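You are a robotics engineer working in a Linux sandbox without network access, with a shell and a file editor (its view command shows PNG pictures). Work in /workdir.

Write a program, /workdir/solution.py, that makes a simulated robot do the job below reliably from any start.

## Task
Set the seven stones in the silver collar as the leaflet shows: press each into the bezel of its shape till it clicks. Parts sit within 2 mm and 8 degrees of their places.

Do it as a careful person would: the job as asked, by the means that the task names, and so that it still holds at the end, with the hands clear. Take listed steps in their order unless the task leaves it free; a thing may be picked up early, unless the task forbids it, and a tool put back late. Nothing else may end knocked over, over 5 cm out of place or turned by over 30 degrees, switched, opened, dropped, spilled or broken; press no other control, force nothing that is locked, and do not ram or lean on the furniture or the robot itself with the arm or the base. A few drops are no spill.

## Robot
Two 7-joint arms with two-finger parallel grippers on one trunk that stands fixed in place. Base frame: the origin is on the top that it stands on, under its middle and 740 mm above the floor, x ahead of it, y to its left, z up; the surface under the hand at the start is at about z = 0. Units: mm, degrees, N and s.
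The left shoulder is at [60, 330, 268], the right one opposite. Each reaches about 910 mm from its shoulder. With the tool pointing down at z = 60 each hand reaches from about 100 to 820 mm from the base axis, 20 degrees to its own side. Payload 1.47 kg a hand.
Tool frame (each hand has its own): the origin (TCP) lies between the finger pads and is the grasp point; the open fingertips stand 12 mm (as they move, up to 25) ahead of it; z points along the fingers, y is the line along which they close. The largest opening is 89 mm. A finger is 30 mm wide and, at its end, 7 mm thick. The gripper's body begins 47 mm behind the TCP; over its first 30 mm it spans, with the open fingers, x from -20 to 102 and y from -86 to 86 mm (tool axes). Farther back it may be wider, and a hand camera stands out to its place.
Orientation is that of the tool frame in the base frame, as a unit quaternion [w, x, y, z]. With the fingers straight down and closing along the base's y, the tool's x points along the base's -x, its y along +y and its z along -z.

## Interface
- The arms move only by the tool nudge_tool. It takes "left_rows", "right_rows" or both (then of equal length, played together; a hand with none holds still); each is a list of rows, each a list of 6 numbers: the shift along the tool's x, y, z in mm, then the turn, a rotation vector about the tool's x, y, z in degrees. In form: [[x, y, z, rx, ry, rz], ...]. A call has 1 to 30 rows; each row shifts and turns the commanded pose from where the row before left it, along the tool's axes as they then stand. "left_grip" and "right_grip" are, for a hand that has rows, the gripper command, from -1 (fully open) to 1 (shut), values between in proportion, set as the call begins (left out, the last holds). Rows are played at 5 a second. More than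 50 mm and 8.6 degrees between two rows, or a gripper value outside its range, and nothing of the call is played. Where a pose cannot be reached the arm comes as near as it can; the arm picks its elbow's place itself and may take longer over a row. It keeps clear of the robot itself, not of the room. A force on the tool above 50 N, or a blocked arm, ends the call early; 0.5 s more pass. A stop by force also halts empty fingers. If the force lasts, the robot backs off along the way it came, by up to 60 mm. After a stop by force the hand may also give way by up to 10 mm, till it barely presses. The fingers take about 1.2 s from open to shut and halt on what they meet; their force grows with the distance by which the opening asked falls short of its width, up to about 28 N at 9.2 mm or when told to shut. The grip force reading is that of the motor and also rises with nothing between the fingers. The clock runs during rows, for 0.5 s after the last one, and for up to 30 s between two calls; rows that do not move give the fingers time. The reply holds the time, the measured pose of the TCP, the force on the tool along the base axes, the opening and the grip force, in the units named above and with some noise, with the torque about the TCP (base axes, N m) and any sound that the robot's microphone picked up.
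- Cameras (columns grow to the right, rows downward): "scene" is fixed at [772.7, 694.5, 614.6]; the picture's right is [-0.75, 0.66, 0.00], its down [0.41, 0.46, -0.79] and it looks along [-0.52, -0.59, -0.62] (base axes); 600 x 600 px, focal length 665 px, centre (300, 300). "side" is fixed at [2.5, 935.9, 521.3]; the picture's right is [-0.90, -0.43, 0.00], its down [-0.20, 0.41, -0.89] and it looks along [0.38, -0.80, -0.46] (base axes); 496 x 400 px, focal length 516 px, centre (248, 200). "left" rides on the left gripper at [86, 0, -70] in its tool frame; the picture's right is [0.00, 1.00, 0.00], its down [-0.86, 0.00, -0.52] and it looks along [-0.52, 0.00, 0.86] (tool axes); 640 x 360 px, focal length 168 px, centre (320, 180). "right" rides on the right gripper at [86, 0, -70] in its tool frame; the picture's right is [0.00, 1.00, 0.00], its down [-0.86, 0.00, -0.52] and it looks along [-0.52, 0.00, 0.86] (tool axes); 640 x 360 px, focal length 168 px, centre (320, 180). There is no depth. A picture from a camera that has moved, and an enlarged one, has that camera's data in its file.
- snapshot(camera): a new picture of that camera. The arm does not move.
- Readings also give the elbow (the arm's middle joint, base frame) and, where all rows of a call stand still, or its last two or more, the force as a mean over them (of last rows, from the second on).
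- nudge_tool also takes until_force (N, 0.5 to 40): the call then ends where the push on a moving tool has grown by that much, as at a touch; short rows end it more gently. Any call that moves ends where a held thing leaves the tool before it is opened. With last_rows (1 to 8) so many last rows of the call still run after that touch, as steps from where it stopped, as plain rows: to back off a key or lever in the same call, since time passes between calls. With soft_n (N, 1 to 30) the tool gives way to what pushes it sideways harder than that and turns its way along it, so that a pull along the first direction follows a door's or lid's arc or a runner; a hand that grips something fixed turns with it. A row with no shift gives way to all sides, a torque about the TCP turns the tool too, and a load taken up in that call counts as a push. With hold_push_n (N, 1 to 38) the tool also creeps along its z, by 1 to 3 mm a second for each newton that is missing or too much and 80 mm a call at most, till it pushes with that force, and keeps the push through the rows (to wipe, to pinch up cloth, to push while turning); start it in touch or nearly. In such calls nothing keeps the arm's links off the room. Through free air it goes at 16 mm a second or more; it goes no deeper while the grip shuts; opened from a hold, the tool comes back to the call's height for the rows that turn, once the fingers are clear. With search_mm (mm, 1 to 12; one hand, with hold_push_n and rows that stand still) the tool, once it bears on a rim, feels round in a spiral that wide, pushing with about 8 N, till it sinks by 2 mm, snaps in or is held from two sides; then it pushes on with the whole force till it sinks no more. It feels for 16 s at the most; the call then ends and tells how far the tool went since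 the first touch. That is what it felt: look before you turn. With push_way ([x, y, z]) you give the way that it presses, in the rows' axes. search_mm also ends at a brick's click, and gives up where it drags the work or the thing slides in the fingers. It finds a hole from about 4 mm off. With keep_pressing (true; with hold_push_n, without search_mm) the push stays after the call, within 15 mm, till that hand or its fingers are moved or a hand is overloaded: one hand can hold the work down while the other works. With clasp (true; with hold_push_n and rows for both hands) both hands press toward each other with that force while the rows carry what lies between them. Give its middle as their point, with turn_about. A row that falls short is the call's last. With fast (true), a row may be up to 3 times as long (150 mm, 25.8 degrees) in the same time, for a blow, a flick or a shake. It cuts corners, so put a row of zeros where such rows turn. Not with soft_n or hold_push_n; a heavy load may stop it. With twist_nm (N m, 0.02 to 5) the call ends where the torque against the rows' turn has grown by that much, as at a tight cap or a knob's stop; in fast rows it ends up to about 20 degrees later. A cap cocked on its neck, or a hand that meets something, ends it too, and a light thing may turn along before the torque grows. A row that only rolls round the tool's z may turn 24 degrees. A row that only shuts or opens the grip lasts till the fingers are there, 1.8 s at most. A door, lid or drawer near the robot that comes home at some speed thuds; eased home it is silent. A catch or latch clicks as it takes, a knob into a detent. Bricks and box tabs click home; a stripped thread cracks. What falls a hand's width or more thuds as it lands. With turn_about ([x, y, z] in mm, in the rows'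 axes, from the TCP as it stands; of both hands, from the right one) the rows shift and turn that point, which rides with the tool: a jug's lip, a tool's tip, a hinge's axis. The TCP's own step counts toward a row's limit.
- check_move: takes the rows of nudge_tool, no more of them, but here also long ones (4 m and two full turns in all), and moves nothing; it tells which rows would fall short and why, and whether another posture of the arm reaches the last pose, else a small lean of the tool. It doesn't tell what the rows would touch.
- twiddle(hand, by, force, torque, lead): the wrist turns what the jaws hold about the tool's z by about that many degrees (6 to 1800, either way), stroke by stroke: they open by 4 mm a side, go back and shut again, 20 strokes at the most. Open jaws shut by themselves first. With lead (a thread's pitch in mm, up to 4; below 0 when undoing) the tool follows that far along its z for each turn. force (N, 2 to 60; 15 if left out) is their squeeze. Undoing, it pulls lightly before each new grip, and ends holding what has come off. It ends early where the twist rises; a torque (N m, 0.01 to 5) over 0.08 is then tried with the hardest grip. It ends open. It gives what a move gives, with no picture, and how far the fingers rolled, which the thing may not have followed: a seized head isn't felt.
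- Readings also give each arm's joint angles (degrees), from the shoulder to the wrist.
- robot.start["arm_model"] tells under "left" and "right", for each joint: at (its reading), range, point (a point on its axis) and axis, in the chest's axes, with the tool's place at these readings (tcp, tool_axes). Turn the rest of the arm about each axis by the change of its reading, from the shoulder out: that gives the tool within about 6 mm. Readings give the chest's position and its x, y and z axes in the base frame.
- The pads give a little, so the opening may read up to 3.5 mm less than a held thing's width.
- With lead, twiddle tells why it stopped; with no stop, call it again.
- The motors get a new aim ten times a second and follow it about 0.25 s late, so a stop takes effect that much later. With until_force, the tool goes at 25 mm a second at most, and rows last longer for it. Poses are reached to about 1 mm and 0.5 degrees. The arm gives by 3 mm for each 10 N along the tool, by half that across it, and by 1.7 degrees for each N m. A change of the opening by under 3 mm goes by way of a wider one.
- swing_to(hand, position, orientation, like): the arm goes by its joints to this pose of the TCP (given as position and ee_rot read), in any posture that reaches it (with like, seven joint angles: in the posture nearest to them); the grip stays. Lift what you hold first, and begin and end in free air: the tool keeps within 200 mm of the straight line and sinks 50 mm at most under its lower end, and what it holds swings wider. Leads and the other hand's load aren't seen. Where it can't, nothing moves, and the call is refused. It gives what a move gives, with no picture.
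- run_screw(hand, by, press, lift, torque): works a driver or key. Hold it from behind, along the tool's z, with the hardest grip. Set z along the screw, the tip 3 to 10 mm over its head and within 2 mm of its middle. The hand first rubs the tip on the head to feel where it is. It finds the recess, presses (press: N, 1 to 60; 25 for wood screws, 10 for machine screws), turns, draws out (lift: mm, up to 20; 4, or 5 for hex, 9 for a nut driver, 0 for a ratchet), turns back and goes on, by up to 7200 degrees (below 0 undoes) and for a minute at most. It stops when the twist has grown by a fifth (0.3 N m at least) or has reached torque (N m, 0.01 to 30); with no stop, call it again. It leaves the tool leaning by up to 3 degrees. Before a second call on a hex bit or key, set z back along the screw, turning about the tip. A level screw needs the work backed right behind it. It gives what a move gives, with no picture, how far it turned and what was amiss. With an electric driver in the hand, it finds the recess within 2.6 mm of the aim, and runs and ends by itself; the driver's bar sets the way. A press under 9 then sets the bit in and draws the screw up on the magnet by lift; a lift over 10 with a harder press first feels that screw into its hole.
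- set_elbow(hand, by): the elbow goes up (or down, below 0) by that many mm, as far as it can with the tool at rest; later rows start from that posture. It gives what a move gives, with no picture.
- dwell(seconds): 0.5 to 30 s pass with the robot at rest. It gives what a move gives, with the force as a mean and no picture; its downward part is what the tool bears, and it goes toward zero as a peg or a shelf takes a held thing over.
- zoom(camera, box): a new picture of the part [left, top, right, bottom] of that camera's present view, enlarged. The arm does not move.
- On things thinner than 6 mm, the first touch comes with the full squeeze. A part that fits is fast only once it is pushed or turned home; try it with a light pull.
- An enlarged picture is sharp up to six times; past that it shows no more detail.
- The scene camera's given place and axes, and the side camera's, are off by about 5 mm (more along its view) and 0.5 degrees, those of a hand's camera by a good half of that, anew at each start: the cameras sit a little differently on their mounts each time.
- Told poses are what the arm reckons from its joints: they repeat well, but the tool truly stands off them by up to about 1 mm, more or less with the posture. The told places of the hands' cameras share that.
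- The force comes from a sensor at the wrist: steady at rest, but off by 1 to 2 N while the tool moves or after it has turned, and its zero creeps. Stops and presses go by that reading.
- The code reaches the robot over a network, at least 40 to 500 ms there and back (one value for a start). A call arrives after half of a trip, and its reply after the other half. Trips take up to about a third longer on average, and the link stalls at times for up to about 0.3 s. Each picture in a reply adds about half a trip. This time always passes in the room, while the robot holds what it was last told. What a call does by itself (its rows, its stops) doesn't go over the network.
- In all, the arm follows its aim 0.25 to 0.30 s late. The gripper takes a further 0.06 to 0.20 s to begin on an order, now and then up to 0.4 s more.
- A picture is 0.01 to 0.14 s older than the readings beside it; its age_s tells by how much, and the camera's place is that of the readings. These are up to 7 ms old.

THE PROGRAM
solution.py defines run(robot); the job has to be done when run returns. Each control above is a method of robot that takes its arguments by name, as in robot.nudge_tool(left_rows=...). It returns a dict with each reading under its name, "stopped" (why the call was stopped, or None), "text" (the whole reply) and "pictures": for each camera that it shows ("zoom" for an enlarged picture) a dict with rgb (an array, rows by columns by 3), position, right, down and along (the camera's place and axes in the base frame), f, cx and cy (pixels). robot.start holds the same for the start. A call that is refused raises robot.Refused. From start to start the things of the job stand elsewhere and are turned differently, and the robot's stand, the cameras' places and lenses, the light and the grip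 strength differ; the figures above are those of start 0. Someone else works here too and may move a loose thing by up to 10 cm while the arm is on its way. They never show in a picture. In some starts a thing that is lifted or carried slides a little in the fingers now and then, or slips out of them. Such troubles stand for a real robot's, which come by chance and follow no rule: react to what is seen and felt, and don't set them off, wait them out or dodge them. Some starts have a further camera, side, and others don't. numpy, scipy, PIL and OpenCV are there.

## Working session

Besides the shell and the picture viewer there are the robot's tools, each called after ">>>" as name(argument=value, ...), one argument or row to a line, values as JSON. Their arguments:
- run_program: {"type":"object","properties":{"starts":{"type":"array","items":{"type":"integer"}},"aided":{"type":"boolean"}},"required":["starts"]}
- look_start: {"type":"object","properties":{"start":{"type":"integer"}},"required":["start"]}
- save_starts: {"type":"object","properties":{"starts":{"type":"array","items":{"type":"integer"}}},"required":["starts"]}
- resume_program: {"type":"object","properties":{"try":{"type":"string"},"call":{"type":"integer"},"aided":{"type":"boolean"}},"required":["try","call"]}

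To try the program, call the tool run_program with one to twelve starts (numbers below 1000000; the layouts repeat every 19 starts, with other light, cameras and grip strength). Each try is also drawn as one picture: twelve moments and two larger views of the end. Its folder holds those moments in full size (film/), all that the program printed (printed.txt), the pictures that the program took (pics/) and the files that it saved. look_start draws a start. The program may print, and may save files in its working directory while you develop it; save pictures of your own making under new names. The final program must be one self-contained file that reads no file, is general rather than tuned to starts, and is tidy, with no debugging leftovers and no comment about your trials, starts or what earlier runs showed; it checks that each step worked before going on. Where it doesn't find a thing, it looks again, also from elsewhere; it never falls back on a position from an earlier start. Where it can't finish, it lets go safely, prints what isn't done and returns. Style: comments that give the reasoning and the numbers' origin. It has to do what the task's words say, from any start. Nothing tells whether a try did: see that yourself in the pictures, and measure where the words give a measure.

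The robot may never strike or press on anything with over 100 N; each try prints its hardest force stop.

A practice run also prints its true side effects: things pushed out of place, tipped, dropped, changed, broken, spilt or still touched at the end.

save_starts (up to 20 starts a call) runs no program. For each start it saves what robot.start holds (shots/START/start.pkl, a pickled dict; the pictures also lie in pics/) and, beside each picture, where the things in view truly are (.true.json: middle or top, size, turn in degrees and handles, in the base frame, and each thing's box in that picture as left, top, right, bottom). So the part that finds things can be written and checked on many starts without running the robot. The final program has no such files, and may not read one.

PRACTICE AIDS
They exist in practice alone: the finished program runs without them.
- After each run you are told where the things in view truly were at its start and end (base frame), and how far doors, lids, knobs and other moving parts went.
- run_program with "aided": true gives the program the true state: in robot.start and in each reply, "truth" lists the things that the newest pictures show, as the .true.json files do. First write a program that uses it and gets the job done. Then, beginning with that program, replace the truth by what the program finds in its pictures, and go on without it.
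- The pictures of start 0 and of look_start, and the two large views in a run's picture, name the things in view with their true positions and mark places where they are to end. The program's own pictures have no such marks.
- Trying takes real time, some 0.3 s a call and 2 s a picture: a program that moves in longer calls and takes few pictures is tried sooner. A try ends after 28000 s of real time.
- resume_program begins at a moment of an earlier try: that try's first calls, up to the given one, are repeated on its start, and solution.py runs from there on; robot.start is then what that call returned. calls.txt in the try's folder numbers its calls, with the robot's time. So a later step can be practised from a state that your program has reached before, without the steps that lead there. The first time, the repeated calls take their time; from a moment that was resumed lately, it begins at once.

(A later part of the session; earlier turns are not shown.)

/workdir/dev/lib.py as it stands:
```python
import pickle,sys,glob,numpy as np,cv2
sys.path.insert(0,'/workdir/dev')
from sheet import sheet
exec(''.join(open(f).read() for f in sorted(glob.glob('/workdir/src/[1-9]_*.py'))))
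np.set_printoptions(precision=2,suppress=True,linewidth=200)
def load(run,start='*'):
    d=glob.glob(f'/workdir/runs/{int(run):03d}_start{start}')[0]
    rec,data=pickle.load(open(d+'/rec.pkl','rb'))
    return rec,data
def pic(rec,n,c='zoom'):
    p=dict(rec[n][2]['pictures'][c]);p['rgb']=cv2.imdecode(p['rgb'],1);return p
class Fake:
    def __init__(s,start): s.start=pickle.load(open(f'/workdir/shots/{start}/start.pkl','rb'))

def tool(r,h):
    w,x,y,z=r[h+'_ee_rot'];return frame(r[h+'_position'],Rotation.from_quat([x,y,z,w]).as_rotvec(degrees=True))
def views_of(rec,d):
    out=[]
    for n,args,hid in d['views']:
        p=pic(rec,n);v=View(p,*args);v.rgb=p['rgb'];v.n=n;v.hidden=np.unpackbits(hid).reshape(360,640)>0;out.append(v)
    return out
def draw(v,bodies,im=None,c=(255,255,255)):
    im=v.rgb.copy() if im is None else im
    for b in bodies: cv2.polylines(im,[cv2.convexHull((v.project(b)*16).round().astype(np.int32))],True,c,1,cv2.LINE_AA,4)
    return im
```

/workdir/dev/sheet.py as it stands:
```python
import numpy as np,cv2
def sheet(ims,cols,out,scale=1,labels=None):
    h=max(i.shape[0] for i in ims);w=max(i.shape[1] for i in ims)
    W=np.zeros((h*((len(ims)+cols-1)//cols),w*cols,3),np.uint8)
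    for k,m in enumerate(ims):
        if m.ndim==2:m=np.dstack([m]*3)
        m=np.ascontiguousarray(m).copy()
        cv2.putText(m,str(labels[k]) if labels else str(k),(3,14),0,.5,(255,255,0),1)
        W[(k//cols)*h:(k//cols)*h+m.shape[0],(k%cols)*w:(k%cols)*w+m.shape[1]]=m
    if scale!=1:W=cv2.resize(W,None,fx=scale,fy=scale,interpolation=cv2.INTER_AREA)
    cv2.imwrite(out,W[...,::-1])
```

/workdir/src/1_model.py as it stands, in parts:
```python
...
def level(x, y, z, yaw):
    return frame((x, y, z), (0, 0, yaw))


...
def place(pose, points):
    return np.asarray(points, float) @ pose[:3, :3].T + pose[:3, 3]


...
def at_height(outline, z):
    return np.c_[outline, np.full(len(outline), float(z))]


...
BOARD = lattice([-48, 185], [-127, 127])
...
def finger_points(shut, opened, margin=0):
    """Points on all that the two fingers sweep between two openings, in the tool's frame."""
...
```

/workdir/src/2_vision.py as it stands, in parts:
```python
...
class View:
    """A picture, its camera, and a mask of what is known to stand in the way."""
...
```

```bash
cd /workdir && W=150 dev/lg 7 6 | grep -v 'gold\|PLAN\|calib' | sed 's/RECHECK ((\([^)]*\)), (\[[^]]*\]),/RE \1/' ; grep -h 'hold_push' runs/007_start*/log.txt | sed "s/  */ /g; s/'//g; s/q \[[^]]*\]//; s/. nudge//; s/the [a-z]* tool went since the first touch*/went/; s/hold_push_n: //" | cut -c1-200
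```

```text
[7 19s] leaflet err [ 5.03 -1.31 0. ] 0.3
[44 72s] STONE teardrop [ 317.05 -230.05 11.3 ] yaw -137.4 tilt 0.0 | err [1.05 0.95 0.3 ] dyaw 0.6 truetilt 0 cpu 0.3
[49 76s] RE -0.2 'teardrop [ 317.05 -230.27 11.3 ] yaw -137.6 tilt 0.0 | err [1.05 0.73 0.3 ] dyaw 0.4 truetilt 0') 0.7
[58 89s] RE -0.2 'teardrop [321.87 14.49 52.95] yaw 0.1 tilt 0.1 | err [ 1.87 0.49 -0.05] dyaw 0.1 truetilt 0') 0.89
[58 89s] goal [300.16 20.77 54.11]
[65 98s] SET teardrop 0
[72 104s] STONE oval [ 138.7 -145.27 6.3 ] yaw 49.5 tilt 0.0 | err [-0.3 0.73 0.3 ] dyaw -0.5 truetilt 0 cpu 0.2
[77 109s] RE 0.6 'oval [ 138.68 -145.33 6.3 ] yaw 50.0 tilt 0.0 | err [-0.32 0.67 0.3 ] dyaw 0.0 truetilt 0') 0.98
[95 131s] STONE oval [390.47 19.54 33.5 ] yaw 45.4 tilt 0.0 | err [1.47 0.54 0.5 ] dyaw 0.4 truetilt 0 cpu 0.2
[100 135s] RE -0.1 'oval [390.76 19.6 33.5 ] yaw 45.3 tilt 0.0 | err [1.76 0.6 0.5 ] dyaw 0.3 truetilt 0') 1.0
[109 145s] RE 0.4 'oval [285.48 -20.52 51.1 ] yaw 0.2 tilt 0.6 | err [1.48 0.48 0.1 ] dyaw 0.2 truetilt 0') 0.72
[109 145s] goal [312.09 -19.03 53.39]
[113 152s] SET oval 2
[122 164s] STONE oval [169.7 54.26 6.3 ] yaw 65.5 tilt 0.0 | err [0.7 0.26 0.3 ] dyaw 0.5 truetilt 0 cpu 0.2
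[127 167s] RE 0.1 'oval [170.04 54.59 6.3 ] yaw -114.4 tilt 0.0 | err [1.04 0.59 0.3 ] dyaw 0.6 truetilt 0') 0.98
[136 180s] RE 1.7 'oval [286.57 62.02 50.86] yaw 1.2 tilt 0.4 | err [-0.43 0.02 -0.14] dyaw 2.2 truetilt 0') 0.78
[136 180s] goal [310.68 62.51 53.1 ]
[151 205s] STONE oval [315.05 66.9 30.3 ] yaw 178.1 tilt 0.0 | err [ 0.05 -0.1 0.3 ] dyaw 1.1 truetilt 0 cpu 0.2
[156 210s] RE -2.1 'oval [315.11 66.57 30.3 ] yaw -4.0 tilt 0.0 | err [ 0.11 -0.43 0.3 ] dyaw -1.0 truetilt 0') 0.91
[162 217s] RE 1.3 'oval [283.1 63.45 48.8 ] yaw 1.3 tilt 0.3 | err [-0.9 -0.55 -0.2 ] dyaw 1.3 truetilt 0') 0.97
[162 217s] goal [314.46 68.66 53.2 ]
[174 238s] STONE oval [317.68 68.75 32.16] yaw -178.2 tilt 9.9 | err [ 1.68 -0.25 2.16] dyaw 7.8 truetilt 0 cpu 0.2
[179 244s] RE -10.2 'oval [318.61 69.36 32.16] yaw -8.3 tilt 9.9 | err [2.61 0.36 2.16] dyaw -2.3 truetilt 0') 0.64
[194 259s] STONE oval [315.6 68.5 30.3] yaw 175.3 tilt 0.0 | err [ 0.6 0.5 -0.7] dyaw 1.3 truetilt 0 cpu 0.2
[200 267s] SET oval 1
[209 278s] STONE square [ 412.41 -350.47 6.3 ] yaw 62.3 tilt 0.0 | err [ 0.41 -0.47 0.3 ] dyaw 0.3 truetilt 0 cpu 0.2
[214 283s] RE -0.5 'square [ 412.36 -350.46 6.3 ] yaw -28.1 tilt 0.0 | err [ 0.36 -0.46 0.3 ] dyaw -0.1 truetilt 0') 0
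[221 294s] RE -4.8 'square [314.36 -55.88 52.13] yaw 35.4 tilt 0.0 | err [0.36 1.12 0.13] dyaw -4.6 truetilt 0') 0.63
[221 294s] goal [333.81 -41.84 53.5 ]
[228 305s] SET square 4
[237 317s] STONE square [453.41 217.89 6.3 ] yaw 81.7 tilt 0.0 | err [ 0.41 -0.11 0.3 ] dyaw -0.3 truetilt 0 cpu 0.2
[242 321s] RE 0.1 'square [453.42 218.79 6.3 ] yaw -8.2 tilt 0.0 | err [0.42 0.79 0.3 ] dyaw -0.2 truetilt 0') 0.73
[251 332s] RE 0.3 'square [332.66 110.42 52.27] yaw 39.1 tilt 0.4 | err [-0.34 0.42 0.27] dyaw 0.1 truetilt 0') 0.69
[251 332s] goal [343.55 91.88 53.8 ]
[256 339s] SET square 3
[269 349s] STONE round [523.31 323.64 6.3 ] yaw -0.4 tilt 0.0 | err [0.31 0.64 0.3 ] dyaw 0.0 truetilt 0 cpu 0.2
[274 352s] RE -2.7 'round [522.98 323.3 6.3 ] yaw -3.0 tilt 0.0 | err [-0.02 0.3 0.3 ] dyaw 0.0 truetilt 0') 1.0
[280 362s] RE 8.1 'round [350.46 99.1 52.58] yaw 4.0 tilt 0.0 | err [-0.54 0.1 -0.42] dyaw 0.0 truetilt 0') 1.0
[280 362s] goal [378.18 98.24 54.5 ]
[287 371s] SET round 5
[294 377s] STONE round [202.24 132.81 6.3 ] yaw 8.0 tilt 0.0 | err [ 0.24 -0.19 0.3 ] dyaw 0.0 truetilt 0 cpu 0.2
[299 381s] RE -3.9 'round [202.29 132.88 6.3 ] yaw -10.8 tilt 0.0 | err [ 0.29 -0.12 0.3 ] dyaw 0.0 truetilt 0') 1.0
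[308 392s] RE -7.4 'round [349.42 -35.63 51.93] yaw -11.1 tilt 0.7 | err [ 0.42 0.37 -0.07] dyaw 0.0 truetilt 1') 1.0
[308 392s] goal [365.48 -54.18 53.29]
[321 412s] STONE round [371.61 -56.26 34.09] yaw -9.9 tilt 167.5 | err [ 7.61 -0.26 4.09] dyaw 0.0 truetilt 0 cpu 0.2
[368 422s] STONE round [368.54 -59.8 35.28] yaw -8.3 tilt 10.1 | err [ 4.54 -3.8 5.28] dyaw 0.0 truetilt 0 cpu 0.2
[373 425s] RE -0.7 'round [367.79 -60.75 35.28] yaw -9.0 tilt 10.1 | err [ 3.79 -4.75 5.28] dyaw 0.0 truetilt 0') 0.7
[379 432s] RECHECK None 0.38
[379 432s] SETBACK in line_up the round stone sits badly in the fingers
[390 443s] STONE ('round', ([346.61, -26.69, 31. ]), None) cpu 0.0
[397 448s] STONE round [346.31 -29.11 33.36] yaw 4.7 tilt 23.4 | err [ 0.31 -1.11 -0.64] dyaw 0.0 truetilt 21 cpu 0.2
[402 455s] RE -0.3 'round [348.23 -27.42 33.36] yaw 4.3 tilt 23.4 | err [ 2.23 0.58 -0.64] dyaw 0.0 truetilt 21') 0.86
[420 477s] STONE round [391.07 19.29 33.5 ] yaw 21.2 tilt 0.0 | err [0.07 0.29 0.5 ] dyaw 0.0 truetilt 0 cpu 0.2
[425 481s] RE 3.3 'round [390.83 19.55 33.5 ] yaw 9.6 tilt 0.0 | err [-0.17 0.55 0.5 ] dyaw 0.0 truetilt 0') 1.0
[432 489s] RE -2.4 'round [348.85 -35.77 52.59] yaw -6.9 tilt 0.6 | err [-0.15 0.23 -0.41] dyaw 0.0 truetilt 0') 0.86
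[432 489s] goal [365.29 -55.46 53.8 ]
[439 499s] SET round 6
[442 501s] inspect True
[444 506s] end real 702 cpu 17
[63 122s]  r 8 {12, search_mm: 3} [298.7, 170.8, 53.3] F [0.6, -2.2, 2.8] w 26.6  {stopped: stopped in row 8 (right hand): it sank and bears again, or is held from two sides; the commanded pose is now
[94 180s]  l 8 {12, search_mm: 3} [310.8, 213.7, 53.5] F [-0.1, 0.0, 0.8] w 20.2  {stopped: stopped in row 8 (left hand): it sank and bears again, or is held from two sides; the commanded pose is now 
[95 182s]  l 8 {18} [312.6, 213.0, 53.4] F [-5.2, 0.2, 18.0] w 20.2  
[133 243s]  l 8 {12, search_mm: 3} [311.0, 213.7, 54.2] F [0.0, -0.1, 0.5] w 20.2  {stopped: stopped in row 8 (left hand): it sank and bears again, or is held from two sides; the commanded pose is now
[163 294s]  r 8 {12, search_mm: 3} [320.5, 133.3, 53.5] F [-2.1, -0.5, 0.7] w 20.2  {stopped: stopped in row 8 (right hand): it sank and bears again, or is held from two sides; the commanded pose is n
[216 390s]  l 8 {12, search_mm: 3} [334.5, 107.4, 53.5] F [-0.3, -0.7, 1.5] w 20.9  {stopped: stopped in row 8 (left hand): it sank and bears again, or is held from two sides; the commanded pose is no
[217 393s]  l 8 {18} [334.9, 106.9, 53.3] F [-5.0, 2.7, 15.3] w 20.9  
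[268 467s]  l 8 {12, search_mm: 3} [335.0, 106.3, 54.4] F [-0.7, 0.4, 1.2] w 20.9  {stopped: stopped in row 8 (left hand): it sank and bears again, or is held from two sides; the commanded pose is now
[294 507s]  l 8 {12, search_mm: 3} [342.7, 239.6, 53.4] F [-0.6, 0.2, 1.4] w 20.9  {stopped: stopped in row 7 (left hand): it sank and bears again, or is held from two sides; the commanded pose is now
[365 612s]  l 8 {12, search_mm: 3} [366.4, 95.4, 53.7] F [-0.7, 0.1, 1.0] w 17.6  {stopped: stopped in row 7 (left hand): it sank and bears again, or is held from two sides; the commanded pose is now 
[411 683s]  l 8 {12, search_mm: 3} [376.7, 247.1, 53.7] F [-1.1, 0.5, 1.3] w 17.6  {stopped: stopped in row 8 (left hand): it sank and bears again, or is held from two sides; the commanded pose is now
[63 120s]  r 8 {12, search_mm: 3} [251.3, 120.8, 53.1] F [-0.1, -0.1, 0.5] w 26.7  {stopped: stopped in row 8 (right hand): it sank and bears again, or is held from two sides; the commanded pose is no
[64 122s]  r 8 {18} [251.5, 121.2, 53.0] F [-4.6, -8.9, 19.2] w 26.7  {heard: snap}
[78 143s]  r 8 {15} [250.7, 119.7, 60.8] F [-2.5, -5.9, 15.9] w 0.0  
[117 214s]  r 8 {12, search_mm: 3} [261.7, 76.2, 53.5] F [-1.2, -0.1, 1.0] w 20.0  {stopped: stopped in row 8 (right hand): it sank and bears again, or is held from two sides; the commanded pose is no
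[140 248s]  r 8 {12, search_mm: 3} [260.6, 75.6, 55.1] F [0.5, 0.1, 0.3] w 20.0  {stopped: stopped in row 8 (right hand): it sank and bears again, or is held from two sides; the commanded pose is now 
[154 267s]  r 8 {15} [261.6, 76.4, 60.9] F [-0.6, -4.0, 15.4] w 0.0  {heard: snap}
[205 348s]  l 8 {12, search_mm: 3} [258.2, 158.1, 53.3] F [-0.3, 0.7, 1.4] w 20.0  {stopped: stopped in row 7 (left hand): it sank and bears again, or is held from two sides; the commanded pose is now
[252 418s]  l 8 {12, search_mm: 3} [291.7, 51.3, 53.2] F [0.2, -1.1, 0.2] w 20.9  {stopped: stopped in row 8 (left hand): it sank and bears again, or is held from two sides; the commanded pose is now 
[305 504s]  l 8 {12, search_mm: 3} [288.8, 182.1, 53.6] F [-0.7, 0.3, 0.5] w 20.9  {stopped: stopped in row 7 (left hand): it sank and bears again, or is held from two sides; the commanded pose is now
[378 605s]  l 8 {12, search_mm: 3} [324.3, 43.2, 53.5] F [-0.9, 1.2, 1.0] w 17.6  {stopped: stopped in row 7 (left hand): it sank and bears again, or is held from two sides; the commanded pose is now 
[63 96s]  r 8 {12, search_mm: 3} [300.5, 20.8, 53.7] F [0.0, -0.4, 1.4] w 26.7  {stopped: stopped in row 7 (right hand): it sank and bears again, or is held from two sides; the commanded pose is now t
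[111 150s]  r 8 {12, search_mm: 3} [311.3, -20.0, 53.6] F [-0.2, -0.9, 0.6] w 20.0  {stopped: stopped in row 8 (right hand): it sank and bears again, or is held from two sides; the commanded pose is n
[141 196s]  l 8 {12, search_mm: 3} [312.5, 68.2, 53.2] F [-0.1, -0.5, 1.0] w 20.0  {stopped: stopped in row 8 (left hand): it sank and bears again, or is held from two sides; the commanded pose is now
[142 198s]  l 8 {18} [313.9, 66.6, 53.0] F [-2.2, 2.3, 14.2] w 20.0  {heard: snap}
[164 228s]  l 8 {12, search_mm: 3} [315.8, 69.6, 53.3] F [-0.1, 0.5, 1.2] w 20.0  {stopped: stopped in row 8 (left hand): it sank and bears again, or is held from two sides; the commanded pose is now 
[165 230s]  l 8 {18} [316.2, 69.1, 53.2] F [-5.1, 5.7, 14.9] w 20.0  {heard: snap}
[199 266s]  l 8 {15} [314.5, 67.7, 61.2] F [-3.4, 3.8, 13.3] w 0.0  
[226 303s]  r 8 {12, search_mm: 3} [334.9, -42.5, 53.5] F [-1.3, -0.6, 1.5] w 20.9  {stopped: stopped in row 8 (right hand): it sank and bears again, or is held from two sides; the commanded pose is n
[254 337s]  l 8 {12, search_mm: 3} [343.3, 91.8, 53.7] F [-0.4, 0.0, 0.9] w 20.9  {stopped: stopped in row 8 (left hand): it sank and bears again, or is held from two sides; the commanded pose is now 
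[285 369s]  l 8 {12, search_mm: 3} [377.9, 97.9, 54.3] F [-0.2, 0.5, 1.2] w 18.1  {stopped: stopped in row 7 (left hand): it sank and bears again, or is held from two sides; the commanded pose is now 
[311 402s]  l 8 {12, search_mm: 3} [363.3, -54.5, 53.3] F [1.3, -0.2, 0.8] w 18.1  {stopped: stopped in row 8 (left hand): it sank and bears again, or is held from two sides; the commanded pose is now
[312 404s]  l 8 {18} [364.1, -55.1, 53.2] F [-3.4, 5.0, 18.3] w 18.1  
[437 496s]  l 8 {12, search_mm: 3} [365.4, -55.2, 54.1] F [-0.6, 0.0, 0.7] w 18.1  {stopped: stopped in row 7 (left hand): it sank and bears again, or is held from two sides; the commanded pose is now
```

```bash
cd /workdir && for a in "2 63 67" "2 78 80" "2 117 121" "2 140 144" "2 154 156" "6 141 145" "6 164 168" "6 180 188" "6 199 201"; do dev/lg 7 $a | sed 's/q \[[^]]*\]//' | grep -v gold | cut -c1-210; echo; done; cd dev; python3 -c "
from lib import *
rec,_=load(7,2)
print(rec[63][2]['text'][-900:]);print(rec[65][2]['text'][-300:])"
```

```text
[63 120s] . r 8 {hold_push_n: 12, search_mm: 3} [251.3, 120.8, 53.1] F [-0.1, -0.1, 0.5] w 26.7  { it sank and bears again, went: [0.1, 0.3, -2.1]}
[64 122s] . r 8 {hold_push_n: 18} [251.5, 121.2, 53.0] F [-4.6, -8.9, 19.2] w 26.7  {heard: snap}
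[65 124s] . r 1 {right: 0.29} [251.4, 120.9, 53.0] F [0.0, -0.3, -0.4] w 31.6  {heard: pop}
[66 126s] . r 3 [251.6, 120.6, 72.4] F [0.2, -0.3, -0.2] w 31.6  
[66 126s] SETBACK in advance the teardrop stone has not clicked

[78 143s] . r 8 {hold_push_n: 15} [250.7, 119.7, 60.8] F [-2.5, -5.9, 15.9] w 0.0  
[79 144s] . r 2 [249.6, 118.8, 72.8] F [0.0, 0.2, -0.1] w 0.0  
[79 144s] SET teardrop 0

[117 214s] . r 8 {hold_push_n: 12, search_mm: 3} [261.7, 76.2, 53.5] F [-1.2, -0.1, 1.0] w 20.0  { it sank and bears again, went: [0.4, -3.4, -2.2], heard: snap}
[118 216s] . r 1 {right: 0.44} [262.0, 76.1, 53.4] F [-0.7, 0.1, -0.1] w 24.4  {heard: pop}
[119 217s] . r 3 [262.1, 76.6, 79.8] F [-0.7, 0.1, -0.5] w 24.4  
[119 217s] SETBACK in advance the oval stone has not clicked
[121 219s] . r 4 {right: -1.0} [275.4, 82.7, 102.1] F [-0.8, -0.1, -0.3] w 88.8  

[140 248s] . r 8 {hold_push_n: 12, search_mm: 3} [260.6, 75.6, 55.1] F [0.5, 0.1, 0.3] w 20.0  { it sank and bears again, went: [0.0, 0.0, -1.8], heard: snap}
[141 249s] . r 1 {right: 0.44} [260.5, 75.5, 55.1] F [0.3, 0.1, -0.2] w 25.2  {heard: pop}
[142 250s] . r 3 [260.3, 75.7, 79.6] F [0.4, 0.0, -0.4] w 25.2  
[142 250s] SETBACK in advance the oval stone has not clicked
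[144 253s] . r 4 {right: -1.0} [274.5, 82.4, 101.8] F [0.4, -0.1, -0.7] w 88.8  

[154 267s] . r 8 {hold_push_n: 15} [261.6, 76.4, 60.9] F [-0.6, -4.0, 15.4] w 0.0  {heard: snap}
[155 268s] . r 2 [260.5, 75.6, 73.2] F [0.3, 0.3, -0.3] w 0.0  
[155 268s] SET oval 2

[141 196s] . l 8 {hold_push_n: 12, search_mm: 3} [312.5, 68.2, 53.2] F [-0.1, -0.5, 1.0] w 20.0  { it sank and bears again, went: [1.7, 5.8, -0.6]}
[142 198s] . l 8 {hold_push_n: 18} [313.9, 66.6, 53.0] F [-2.2, 2.3, 14.2] w 20.0  {heard: snap}
[143 199s] . l 1 {left: 0.44} [313.8, 66.6, 53.0] F [0.3, 0.1, 0.1] w 24.8  {heard: pop}
[144 201s] . l 3 [313.0, 67.8, 75.7] F [0.0, -0.2, 0.1] w 24.8  
[144 201s] SETBACK in advance the oval stone has not clicked

[164 228s] . l 8 {hold_push_n: 12, search_mm: 3} [315.8, 69.6, 53.3] F [-0.1, 0.5, 1.2] w 20.0  { it sank and bears again, went: [2.2, 0.5, -0.5]}
[165 230s] . l 8 {hold_push_n: 18} [316.2, 69.1, 53.2] F [-5.1, 5.7, 14.9] w 20.0  {heard: snap}
[166 233s] . l 1 {left: 0.44} [316.1, 69.1, 53.2] F [-0.1, 0.1, 0.2] w 24.8  {heard: pop}
[167 234s] . l 3 [316.5, 69.4, 77.7] F [-0.2, 0.3, -0.2] w 24.8  
[167 234s] SETBACK in advance the oval stone has not clicked

[180 247s] . l 12 {until_force: 5} [310.8, 73.7, 53.2] F [-0.7, -0.5, 1.8] w 30.0  
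[181 248s] . l 2 [310.0, 74.4, 54.2] F [-0.2, 0.2, 0.1] w 30.4  
[182 249s] . l 2 [311.1, 74.4, 55.2] F [-0.3, 0.4, 0.2] w 30.4  
[183 250s] . l 2 [311.1, 74.3, 55.3] F [-0.5, 0.1, 0.0] w 30.4  
[184 251s] . l 1 {left: 1.0} [310.8, 74.7, 56.1] F [0.2, 0.7, 2.1] w 18.8  {heard: snap}
[185 252s] . l 3 [310.2, 75.1, 69.9] F [-0.1, 0.1, 0.2] w 0.0  { the held thing left the tool}
[185 252s] SETBACK in advance the oval stone is no longer in the fingers
[186 253s] . l 1 {left: 0.89} [309.9, 75.1, 69.8] F [0.0, 0.2, -0.2] w 4.1  
[187 254s] . l 2 [309.9, 75.3, 79.6] F [0.0, 0.4, -0.3] w 4.1  

[199 266s] . l 8 {hold_push_n: 15} [314.5, 67.7, 61.2] F [-3.4, 3.8, 13.3] w 0.0  
[200 267s] . l 2 [314.0, 68.5, 75.1] F [-0.2, 0.4, -0.2] w 0.0  
[200 267s] SET oval 1

ean force: [0.01, 0.44, -0.3]
left_ft_torque: [-0.07, -0.02, -0.01]
left_grip_width: 88.8
left_grasp_force: 0.1
left_joint angles: [-25.9, -34.6, 0.6, 115.7, 0.3, 98.8, 89.5]
left_elbow: [-50.0, 276.0, 538.8]
right_position: [251.3, 120.8, 53.1]
right_ee_rot: [0.005, 0.994, -0.105, -0.006]
right_ft_force: [-0.1, -0.1, 0.5]
right_mean force: [-0.81, -1.35, 6.97]
right_ft_torque: [0.03, -0.01, -0.05]
right_grip_width: 26.7
right_grasp_force: 27.2
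right_joint angles: [-71.8, -26.5, 137.4, 121.9, 27.6, 42.1, 59.3]
right_elbow: [42.0, -162.1, 512.9]
right joints allow a turn about the tool's z of: [130.0, -250.0]
the right tool went since the first touch: [0.1, 0.3, -2.1]
chest position: [0.1, -0.1, 268.2]
chest axes: [[1.0, 0.0, 0.0], [0.0, 1.0, 0.0], [0.0, 0.0, 1.0]]
stopped in row 8 (right hand): it sank and bears again, or is held from two sides; the commanded pose is now the measured one

right_grasp_force: 0.1
right_joint angles: [-71.5, -26.7, 137.1, 121.8, 28.0, 42.3, 59.0]
right_elbow: [41.0, -160.9, 513.1]
right joints allow a turn about the tool's z of: [130.0, -250.0]
chest position: [0.1, -0.1, 268.2]
chest axes: [[1.0, 0.0, 0.0], [0.0, 1.0, 0.0], [0.0, 0.0, 1.0]]
heard: pop
```

```bash
cd /workdir && cat > solution.py <<'E'
S=[[0.]*6]
def run(robot):
    def p(tag,r):
        print(tag,r['right_position'],'F',r['right_ft_force'],'m',r.get('right_mean force'),'w',r['right_grip_width'],r.get('heard') or '',(r['stopped'] or '')[30:60]);return str(r.get('heard') or '')
    def n(tag,rows,**k): return p(tag,robot.nudge_tool(right_rows=rows,**k))
    def ramp():
        for f in (4,7,10,13,16,20,25):
            if 'snap' in n(f'push{f}',S*8,hold_push_n=f): return
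    ramp()
    p('dwell',robot.dwell(seconds=2))
    for i in range(6):
        if 'pop' in n('pull',[[0,0,-.7,0,0,0]]+S*3): break
    ramp()
    n('open+push',S*4,hold_push_n=3,right_grip=.29)
    n('up',[[0,0,-2,0,0,0]]+S*2)
    n('shut',S,right_grip=1)
    p('dwell',robot.dwell(seconds=1))
    n('open',S,right_grip=.29)
    n('up',[[0,0,-14,0,0,0]]+S)
    n('shut',S,right_grip=1)
    ramp()
    n('up',[[0,0,-14,0,0,0]]*3)
E
```

```text
(no output)
```

>>> resume_program(
  try="007_start2",
  call=62,
)

```text
start 2: the program ran to its end; ended at 155 s after 19 calls; force stops 0; side effects: none; picture: runs/009_start2/film.png
truly, at the start (base frame, mm): teardrop stone middle [201.0, -63.0, 11.0], turned -12.0 degrees; oval stone middle [104.0, 192.0, 6.0], turned -17.0 degrees; oval stone middle [285.0, -149.0, 10.0], turned 52.0 degrees; square stone middle [153.0, 237.0, 6.0], turned -55.0 degrees; square stone middle [265.0, -96.0, 10.0], turned 33.0 degrees; round stone middle [157.0, 329.0, 6.0], turned 81.0 degrees; round stone middle [189.0, 169.0, 6.0], turned 112.0 degrees; silver collar middle [313.0, 120.0, 25.0], turned -90.0 degrees; leaflet middle [580.0, 189.0, 133.0], turned -90.0 degrees; beige stone mat middle [193.0, -120.0, 3.0], turned -58.0 degrees; beige stone mat middle [290.0, 355.0, 3.0], turned -90.0 degrees
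truly, at the end (base frame, mm): teardrop stone middle [246.0, 120.0, 31.0], turned -88.0 degrees; oval stone middle [104.0, 192.0, 6.0], turned -17.0 degrees; oval stone middle [285.0, -149.0, 10.0], turned 52.0 degrees; square stone middle [153.0, 237.0, 6.0], turned -55.0 degrees; square stone middle [265.0, -96.0, 10.0], turned 33.0 degrees; round stone middle [157.0, 329.0, 6.0], turned 81.0 degrees; round stone middle [189.0, 169.0, 6.0], turned 112.0 degrees; silver collar middle [313.0, 121.0, 25.0], turned -89.0 degrees; beige stone mat middle [290.0, 355.0, 3.0], turned -90.0 degrees; beige stone mat middle [193.0, -120.0, 3.0], turned -58.0 degrees; leaflet middle [580.0, 189.0, 133.0], turned -90.0 degrees
push4 [250.9, 120.0, 55.1] F [-0.7, -1.2, 3.0] m [-0.43, -0.97, 2.56] w 26.7  
push7 [251.1, 120.5, 53.4] F [-0.3, -1.4, 7.0] m [-0.61, -1.61, 5.74] w 26.7 snap 
dwell [251.0, 120.5, 53.4] F [-0.1, -1.4, 6.9] m [-0.26, -1.39, 6.88] w 26.7  
pull [251.0, 120.4, 53.4] F [-1.0, -2.1, 6.0] m [-1.16, -2.18, 5.93] w 26.7  
pull [251.0, 120.4, 53.4] F [-1.2, -2.1, 5.9] m [-1.17, -2.1, 5.9] w 26.7  
pull [251.0, 120.4, 53.4] F [-0.7, -1.1, 3.6] m [-0.57, -1.03, 3.42] w 26.7  
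pull [251.0, 120.4, 53.4] F [0.3, 0.3, 0.2] m [0.16, 0.33, 0.49] w 26.7  
pull [251.0, 120.4, 53.4] F [0.1, 0.2, 0.1] m [0.14, 0.28, 0.09] w 26.7  
pull [250.7, 119.7, 54.7] F [0.7, -0.3, 0.0] m [0.25, -0.37, -0.07] w 26.7 pop 
push4 [250.8, 119.9, 53.2] F [-0.4, -1.6, 3.1] m [-0.45, -1.68, 3.4] w 26.7 snap 
open+push [250.5, 119.9, 48.5] F [-0.2, 0.1, 0.4] m [0.01, -0.16, -0.05] w 31.6  
up [250.7, 119.6, 50.9] F [0.2, -0.2, 0.0] m [0.14, -0.26, -0.05] w 31.6  
shut [251.1, 120.2, 52.8] F [-0.2, -1.3, 4.4] m [-0.14, -0.99, 2.82] w 26.7 pop 
dwell [251.1, 120.2, 52.8] F [-0.4, -1.4, 4.4] m [-0.3, -1.27, 4.29] w 26.7  
open [251.1, 120.2, 53.3] F [0.1, -0.3, 0.2] m [0.0, -0.33, 0.32] w 31.6  
up [251.0, 119.8, 64.2] F [0.3, -0.2, 0.0] m None w 31.6  
shut [251.0, 119.9, 64.1] F [0.2, -0.1, 0.0] m [0.26, -0.13, 0.03] w 0.0  
push4 [251.1, 120.1, 61.0] F [-0.6, -1.6, 5.1] m [0.01, -0.95, 3.23] w 0.0 snap 
up [251.4, 119.7, 100.4] F [0.1, -0.1, 0.0] m None w 0.0
```

```bash
cd /workdir && grep -oh "'heard': '[^']*'" runs/*/log.txt | sort | uniq -c; grep -h "] heard" runs/*/log.txt | head; grep -h "heard" runs/00[2-6]*/printed.txt | cut -c1-160 | head; cd dev; python3 -c "
from lib import *
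rec,_=load(7,0)
print(rec[246][2]['stopped']); print(rec[246][1]['left_rows'][0]); print([ (k,v) for k,v in rec[246][2].items() if 'ft_' in k or 'mean' in k])
rec,_=load(7,2)
for n in (92,269): print(rec[n][2]['stopped'], len(rec[n][1]['right_rows']),rec[n][2]['right_ft_force'],rec[n-2][2]['right_ft_force'])
"; cd ..; dev/lg 7 2 380 470 | grep -v 'stones' | cut -c1-200 | head -50
```

```text
      8 'heard': 'pop'
     28 'heard': 'snap'
stopped in row 10 (left hand): the force on the tool changed by as much as was asked; the commanded pose now lies on the row's line, as far along as the tool got
[-0.032838359489971936, -0.01604411497200431, 3.3333339069184973, 2.55920015902281e-08, 1.3842121565301312e-07, 0.015608271974612767]
[('left_position', [223.0, 44.5, 42.9]), ('left_ee_rot', [0.0, -0.479, 0.878, 0.001]), ('left_ft_force', [-0.4, 0.0, 0.6]), ('left_ft_torque', [-0.02, 0.02, 0.0]), ('left_grip_width', 30.2), ('left_grasp_force', 0.0), ('left_joint angles', [42.3, -3.9, 18.5, 157.7, 2.8, 26.0, -64.5]), ('left_elbow', [71.0, 297.9, 564.0]), ('right_ft_force', [-1.8, -1.5, 0.9]), ('right_ft_torque', [0.19, -0.2, -0.02])]
stopped in row 12 (right hand): the force on the tool changed by as much as was asked; the commanded pose now lies on the row's line, as far along as the tool got 12 [-0.2, -1.3, 1.9] [0.9, 0.0, 0.6]
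stopped in row 12 (right hand): the force on the tool changed by as much as was asked; the commanded pose now lies on the row's line, as far along as the tool got 12 [-1.1, 0.2, 1.8] [0.0, 0.5, 0.0]
[380 608s] . l 3 [324.4, 43.2, 79.9] F [0.0, -0.1, -0.1] w 22.8 q [-20, 0, 67, 144, -1, 36, 15] 
[380 608s] SET round 6
[382 613s] . l 20 {left: -1.0} [313.9, 448.1, 420.0] F [0.0, -0.6, 0.3] w 88.8 q [-61, -39, 21, 116, 13, 101, 73] 
[383 613s] check: right hand would fall short: row 29, 30 (row 29: the arm would meet the other arm; short by 22.0 mm and 2.0 degrees; no clear posture reaches the last pose from here; it does with th
[384 613s] check: right hand would fall short: row 29, 30 (row 29: the arm would meet the other arm; short by 41.0 mm and 3.0 degrees; no clear posture reaches the last pose from here; it does with th
[385 613s] check: right hand would fall short: row 30 (row 30: the arm would meet the other arm; short by 20.0 mm and 2.0 degrees; no clear posture reaches the last pose from here; it does with the to
[386 613s] check: right hand would fall short: row 30 (row 30: the arm would meet the other arm; short by 8.0 mm and 1.0 degrees; no clear posture reaches the last pose from here; it does with the too
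[387 613s] check: right hand would fall short: row 30 (row 30: the arm would meet the other arm; short by 4.0 mm and 0.0 degrees; no clear posture reaches the last pose from here; it does with the too
[388 613s] check: right hand would fall short: row 30 (row 30: the arm would meet the other arm; short by 31.0 mm and 2.0 degrees; no clear posture reaches the last pose from here; it does with the to
[389 613s] check: right hand would fall short: row 29 (row 29: the arm would meet the other arm; short by 31.0 mm and 2.0 degrees; no clear posture reaches the last pose from here; it does with the to
[391 624s] . r 30 {right: -1.0} [386.0, 256.3, 162.1] F [0.6, -0.2, -0.3] w 88.3 q [-98, -35, 153, 87, 20, 48, 31] 
[392 626s] . r 6 {right: -1.0} [283.3, 356.5, 128.6] F [1.2, -0.5, 0.3] w 88.3 q [-89, -48, 152, 72, 27, 49, 23] {right hand out of reach, approached as f: row 4 (row 4: the arm would meet the other a
[392 626s] SETBACK in advance the right arm did not get there (out of reach)
[393 628s] . r 30 {right: -1.0} [281.9, 354.4, 343.1] F [0.5, -0.2, 0.2] w 88.3 q [-102, -54, 152, 24, 24, 89, 32] {right hand out of reach, approached as f: row 6 (row 6: the arm is stretched; short 
[393 628s] SETBACK in advance the right arm did not get there (out of reach)
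[395 635s] . r 30 {right: -1.0} [354.3, -428.5, 414.7] F [-0.2, 0.3, -0.5] w 88.3 q [-130, 46, 143, 112, -27, 105, 119] 
[396 637s] . r 3 {right: -1.0} [316.8, -448.1, 419.3] F [-0.2, 0.3, -0.7] w 88.3 q [-136, 50, 146, 114, -27, 109, 126] 
[398 641s] . l 13 {left: -1.0} [171.0, 321.2, 80.8] F [0.0, -0.2, -0.4] w 88.8 q [-27, -29, 35, 168, 14, 73, 22] 
[399 641s] SETBACK in advance the round stone is not where it was expected
[401 643s] . l 3 {left: -1.0} [175.1, 340.2, 81.6] F [0.1, -0.2, -0.1] w 88.8 q [-33, -28, 31, 168, 12, 72, 24] 
[405 648s] . l 11 {left: -1.0} [175.2, 323.1, 81.1] F [0.0, 0.0, 0.0] w 88.8 q [-16, -26, 21, 168, 8, 72, -43] 
[406 648s] STONE round [156.93 329.2 6.3 ] yaw -6.7 tilt 0.0 | err [-0.07 0.2 0.3 ] dyaw 0.0 truetilt 0 cpu 0.2
[406 648s] PLAN set left None cpu 0.0
[407 648s] PLAN lay left (hold [ 13.15 0. -27.21 0. -35. 0. ] w 18.0 open 28.0 tooltilt 35, ([101.63, -0.71, 29.83, -6.01, 3.66, 34.81]), ([353.68, -36.84, 57.03, 7.02, -4.28, 34.74])) cpu 1.1
[408 652s] . l 1 {left: 0.37} [175.2, 323.1, 81.1] F [-0.1, 0.0, -0.1] w 28.0 q [-16, -26, 21, 168, 8, 72, -42] 
[409 652s] check: left hand would fall short: row 1, 2, 3, 4, 5 (row 1: the arm would meet the robots body; short by 2.0 mm and 4.0 degrees; no clear posture reaches the last pose from here)
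[409 652s] SETBACK in advance the left arm finds no clear path
[410 652s] check: left hand would fall short: row 1 (row 1: the arm would meet the robots body; short by 7.0 mm and 2.0 degrees; no clear posture reaches the last pose from here; it does with the tool
[412 655s] . l 4 {left: -1.0} [172.0, 324.0, 81.3] F [0.0, -0.1, -0.1] w 88.3 q [-18, -27, 24, 168, 9, 72, -26] 
[416 660s] . l 9 {left: -1.0} [176.2, 336.7, 81.4] F [0.1, -0.2, -0.2] w 88.3 q [-32, -29, 32, 168, 13, 72, 23] 
[417 660s] STONE round [156.79 329.27 6.3 ] yaw -18.4 tilt 0.0 | err [-0.21 0.27 0.3 ] dyaw 0.0 truetilt 0 cpu 0.2
[417 660s] PLAN set left None cpu 0.0
[418 660s] PLAN lay left (hold [ 13.15 0. -27.21 4.58 -34.8 -14.53] w 18.0 open 28.0 tooltilt 35, ([101.51, -0.52, 29.83, -2.88, 1.76, 34.96]), ([353.68, -36.84, 57.03, 7.02, -4.28, 34.74])) cpu 1.0
[419 664s] . l 1 {left: 0.37} [176.4, 336.7, 81.4] F [-0.1, -0.1, -0.2] w 28.4 q [-32, -29, 32, 168, 13, 72, 23] 
[420 664s] check: left hand would fall short: row 1, 2, 3, 4, 5, 6 (row 1: the arm would meet the robots body; short by 2.0 mm and 3.0 degrees; no clear posture reaches the last pose from here)
[420 664s] SETBACK in advance the left arm finds no clear path
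[422 668s] . l 12 {left: -1.0} [313.0, 449.4, 422.1] F [0.1, -0.5, -0.1] w 88.8 q [-61, -38, 21, 115, 13, 101, 73] 
[423 668s] check: right hand would fall short: row 29, 30 (row 29: the arm would meet the other arm; short by 24.0 mm and 2.0 degrees; no clear posture reaches the last pose from here; it does with th
[424 668s] check: right hand would fall short: row 30 (row 30: the arm would meet the other arm; short by 33.0 mm and 4.0 degrees; no clear posture reaches the last pose from here; it does with the to
[425 668s] check: right hand would fall short: row 30 (row 30: the arm would meet the other arm; short by 15.0 mm and 2.0 degrees; no clear posture reaches the last pose from here; it does with the to
[426 668s] check: right hand would fall short: row 30 (row 30: the arm would meet the other arm; short by 6.0 mm and 1.0 degrees; no clear posture reaches the last pose from here; it does with the too
[427 668s] check: right hand would fall short: row 30 (row 30: the arm would meet the other arm; short by 15.0 mm and 1.0 degrees; no clear posture reaches the last pose from here; it does with the to
[428 668s] check: right hand would fall short: row 30 (row 30: the arm would meet the other arm; short by 28.0 mm and 2.0 degrees; no clear posture reaches the last pose from here; it does with the to
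[430 678s] . r 30 {right: -1.0} [407.7, 246.8, 170.1] F [0.7, -0.7, 0.1] w 88.3 q [17, 46, 58, 88, -50, 54, 71] 
[431 681s] . r 7 {right: -1.0} [239.2, 402.6, 118.3] F [1.1, -0.5, -0.1] w 88.3 q [47, 63, 54, 65, -57, 54, 59] 
[434 681s] check: right hand would fall short: row 4, 5, 6, 7, 8 (row 4: the arm would meet the other arm; short by 10.0 mm and 7.0 degrees; no clear posture reaches the last pose from here; it does w
[435 681s] check: right hand would fall short: row 1, 2, 3, 4, 5, 6 (row 1: the arm would meet the other arm; short by 15.0 mm and 7.0 degrees; no clear posture reaches the last pose from here; it doe
[436 681s] check: right hand would fall short: row 5, 6, 7, 8 (row 5: the arm would meet the other arm; short by 5.0 mm and 3.0 degrees; no clear posture reaches the last pose from here; it does with 
[438 687s] . r 12 {right: -1.0} [245.2, 262.4, 118.4] F [0.0, -0.7, 0.2] w 88.3 q [38, 46, 49, 85, -37, 66, 132] 
[439 687s] STONE round [154.97 329.41 6.3 ] yaw -12.3 tilt 0.0 | err [-2.03 0.41 0.3 ] dyaw 0.0 truetilt 0 cpu 0.2
```

```bash
cd /workdir/dev && cat > t.py <<'E'
from lib import *
rec,data=load(7,0)
d=[d for d in data if d['views'][-1][0]==240][0]
args=d['views'][0][1]
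board=level(301.51,169.98,24,-.03)
ims=[]
for n in range(233,241):
    if rec[n][0]=='zoom' and n<237 or n==274:
        p=pic(rec,n);v=View(p,*args);v.rgb=p['rgb']
        im=draw(v,[place(board,at_height(BOARD,-4))])
        draw(v,[place(board,at_height(BOARD,-24))],im,(255,0,0))
        T=tool(rec[246][2],'left');f=finger_points(30.2,30.2)
        f=f[f[:,2]>10]
        draw(v,[place(T,f[f[:,1]>0]),place(T,f[f[:,1]<0])],im,(255,255,0))
        ims.append(cv2.resize(im,None,fx=1.6,fy=1.6))
sheet(ims[:1],1,'a.png',1)
print(place(inv(board)@T,f)[:,0].max())
E
python3 t.py
```

```text
-51.75717826982168
```

View /workdir/dev/a.png

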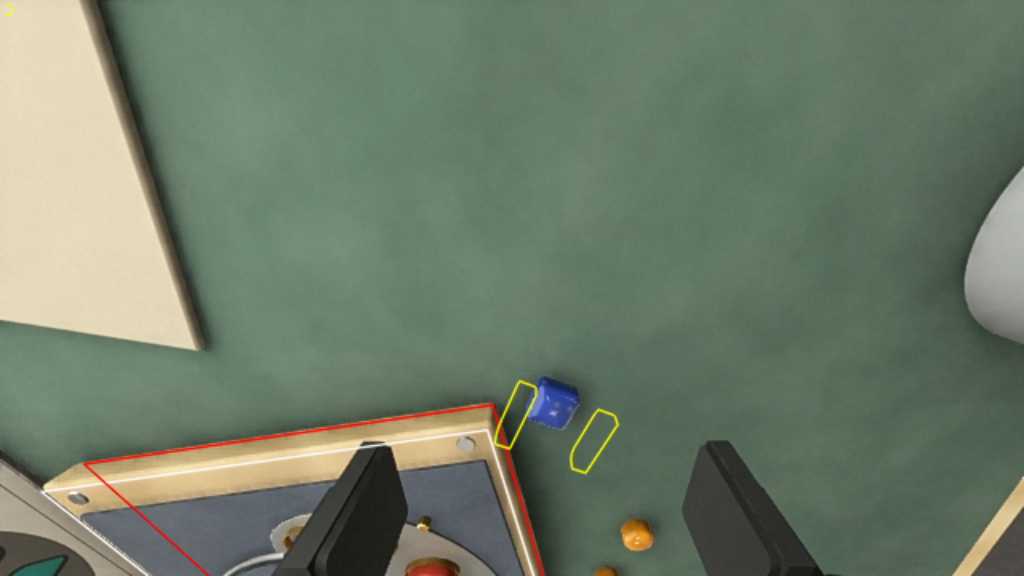

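```bash
cd /workdir/dev && python3 -c "
from lib import *
for s in (0,2,6):
  rec,_=load(7,s)
  print(s,[(n,r[0][:4],r[2]['text'].split('heard:')[1][:12].strip()) for n,r in enumerate(rec) if isinstance(r[2],dict) and 'heard' in r[2].get('text','')])
rec,_=load(7,2)
print([k for k in rec[70][2]] , rec[70][0]); print([ (r[0],list(r[2])) for r in rec if r[0]=='check_move'][0])
print(rec[0][2]['arm_model']['right']['range'])
"; cd ..; dev/lg 7 2 67 79 | sed 's/q \[[^]]*\]//' | cut -c1-170; cat dev/t2.py
```

```text
0 [(63, 'nudg', 'snap\nstoppe'), (133, 'nudg', 'snap\nstoppe'), (163, 'nudg', 'snap\nstoppe'), (268, 'nudg', 'snap\nstoppe'), (294, 'nudg', 'snap\nstoppe'), (365, 'nudg', 'snap\nstoppe'), (411, 'nudg', 'snap\nstoppe')]
2 [(64, 'nudg', 'snap'), (65, 'nudg', 'pop'), (77, 'nudg', 'snap'), (117, 'nudg', 'snap\nstoppe'), (118, 'nudg', 'pop'), (140, 'nudg', 'snap\nstoppe'), (141, 'nudg', 'pop'), (154, 'nudg', 'snap'), (205, 'nudg', 'snap\nstoppe'), (252, 'nudg', 'snap\nstoppe'), (305, 'nudg', 'snap\nstoppe'), (378, 'nudg', 'snap\nstoppe')]
6 [(63, 'nudg', 'snap\nstoppe'), (111, 'nudg', 'snap\nstoppe'), (142, 'nudg', 'snap'), (143, 'nudg', 'pop'), (165, 'nudg', 'snap'), (166, 'nudg', 'pop'), (184, 'nudg', 'snap'), (226, 'nudg', 'snap\nstoppe'), (254, 'nudg', 'snap\nstoppe'), (285, 'nudg', 'snap\nstoppe'), (437, 'nudg', 'snap\nstoppe')]
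['stopped', 'text', '6.00 times; it has an f, cx and cy of its own', 'truth', 'pictures'] zoom
('check_move', ['stopped', 'text', 'every row is in reach', 'truth', 'pictures'])
[[-175.0, 175.0], [-116.0, 118.0], [-175.0, 175.0], [-3.0, 181.0], [-175.0, 175.0], [-95.0, 178.0], [-175.0, 175.0]]
[68 128s] . r 6 {right: -1.0} [261.2, 128.1, 94.5] F [0.0, -0.1, -0.3] w 88.8  
[69 128s] stones 7 te(250,121) w31 e4, sq(158,235) w20 e6, ov(283,-148) w24 e2, sq(263,-94) w16 e3, ov(111,192) w12 e7, ro(163,328) w11 e7, ro(193,170) w5 e6
[72 133s] . r 11 {right: -1.0} [245.4, 135.0, 90.9] F [-0.2, 0.4, -0.4] w 88.8  
[73 133s] STONE teardrop [245.88 120.67 31.34] yaw -0.3 tilt 4.5 | err [-0.12 -0.33 1.34] dyaw -2.3 truetilt 0 cpu 0.3
[74 136s] . r 1 {right: 1.0} [245.3, 135.0, 90.9] F [-0.1, 0.2, -0.3] w 0.0  
[76 139s] . r 7 {right: 1.0} [249.9, 118.9, 72.6] F [-0.2, 0.5, 0.0] w 0.0  
[77 140s] . r 2 [250.6, 119.7, 60.9] F [-0.1, -0.5, 3.9] w 0.0  {heard: snap}
[78 143s] . r 8 {hold_push_n: 15} [250.7, 119.7, 60.8] F [-2.5, -5.9, 15.9] w 0.0  
[79 144s] . r 2 [249.6, 118.8, 72.8] F [0.0, 0.2, -0.1] w 0.0  
[79 144s] SET teardrop 0
# offline planning over all layouts with true poses
from lib import *
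import json,time
from col import truth
Arm.confirms=lambda s,p:True
for st in range(19):
    T=truth(st); T=list(T.values()) if isinstance(T,dict) else T
    R=Fake(st);arms=[Arm(R,'left'),Arm(R,'right')]
    c=[t for t in T if 'collar' in t['name']][0];l=[t for t in T if 'leaflet' in t['name']][0]
    collar=level(*c['centre'][:2],24,c['yaw']+90)@frame((-61.5,0,0));leaf=level(*l['centre'][:2],0,l['yaw']+90)@frame((-96.5,0,0))
    site=Site(collar,leaf,[a.shoulder for a in arms])
    mats=[level(*t['centre'],t['yaw']) for t in T if 'mat' in t['name']]
    for m in mats: cv2.fillConvexPoly(site.mats,cv2.convexHull(np.stack(site.cells(place(m,lattice([-70,70],[-70,70],[0])))[::-1],1).astype(np.int32)),5.)
    P={}
    for t in T:
        k=t['name'].split()[0]
        if k in SYMMETRY:
            s=Stone(k,np.array(t['centre']));site.stones.append(s)
            turn=(0,0,0)
            if t['tilt']:
                m=min(mats,key=lambda m:norm(m[:3,3]-s.middle));loc=place(inv(m),s.middle);i=np.argmax(abs(loc[:2]));o=m[:3,i]*np.sign(loc[i]);turn=np.cross([0,0,1],o)*t['tilt']
            p=frame(s.middle,turn)@level(0,0,0,t['yaw']+(45 if k=='square' else 90))@frame((5 if k=='teardrop' else 0,0,-6.3))
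            site.redraw(without=s);P[s]=raised(p,-site.height_over_ground(place(p,BODY[k])))
    job=Job(R);job.arms=arms;job.site=site
    out=[]
    for a in arms:
        for terms in ((280, 0, 90), (380, -40, 0), (280, 55, 0), (500, -10, -60)):
            if not a.can_hold(a.aloft(*terms),site,hand_points(OPEN),0):out.append(f'NOALOFT{terms}')
    for s in sorted(P,key=lambda s:list(SYMMETRY).index(s.kind)):
        a=min(arms,key=lambda a:norm(a.shoulder-s.middle[:2]));job.arm=a
        def trav(poses,opening=None,a=a):
            j=a.joints
            for p in poses:
                jj=a.posture(p,j,site);j=j if jj is None else jj
            a.aim=poses[-1];a.reply=dict(a.reply);a.reply[a.side+'_joint angles']=j
        a.travel=trav;a.soar(a.rest)
        t0=time.time()
        try: r1=job.hover(s);r2=job.hover(s,r1)
        except Setback as e: out.append('NOVIEW')
        pl=plan_setting(s.kind,P[s],a,site);tag='set'
        if not pl: pl=plan_laying(s.kind,P[s],a,site);tag='LAY'
        if pl:
            g=pl[0];out.append(f"{s.kind[:2]} {tag} l{180-tilt_of(g.hold):.0f} {time.time()-t0:.1f}s")
        else: out.append(f'{s.kind[:2]} NONE {s.middle} {time.time()-t0:.1f}s')
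        site.stones.remove(s);site.filled.append(pl[1] if tag=='set' else site.free_seats(s.kind)[0])
    print(st,' | '.join(out))
```

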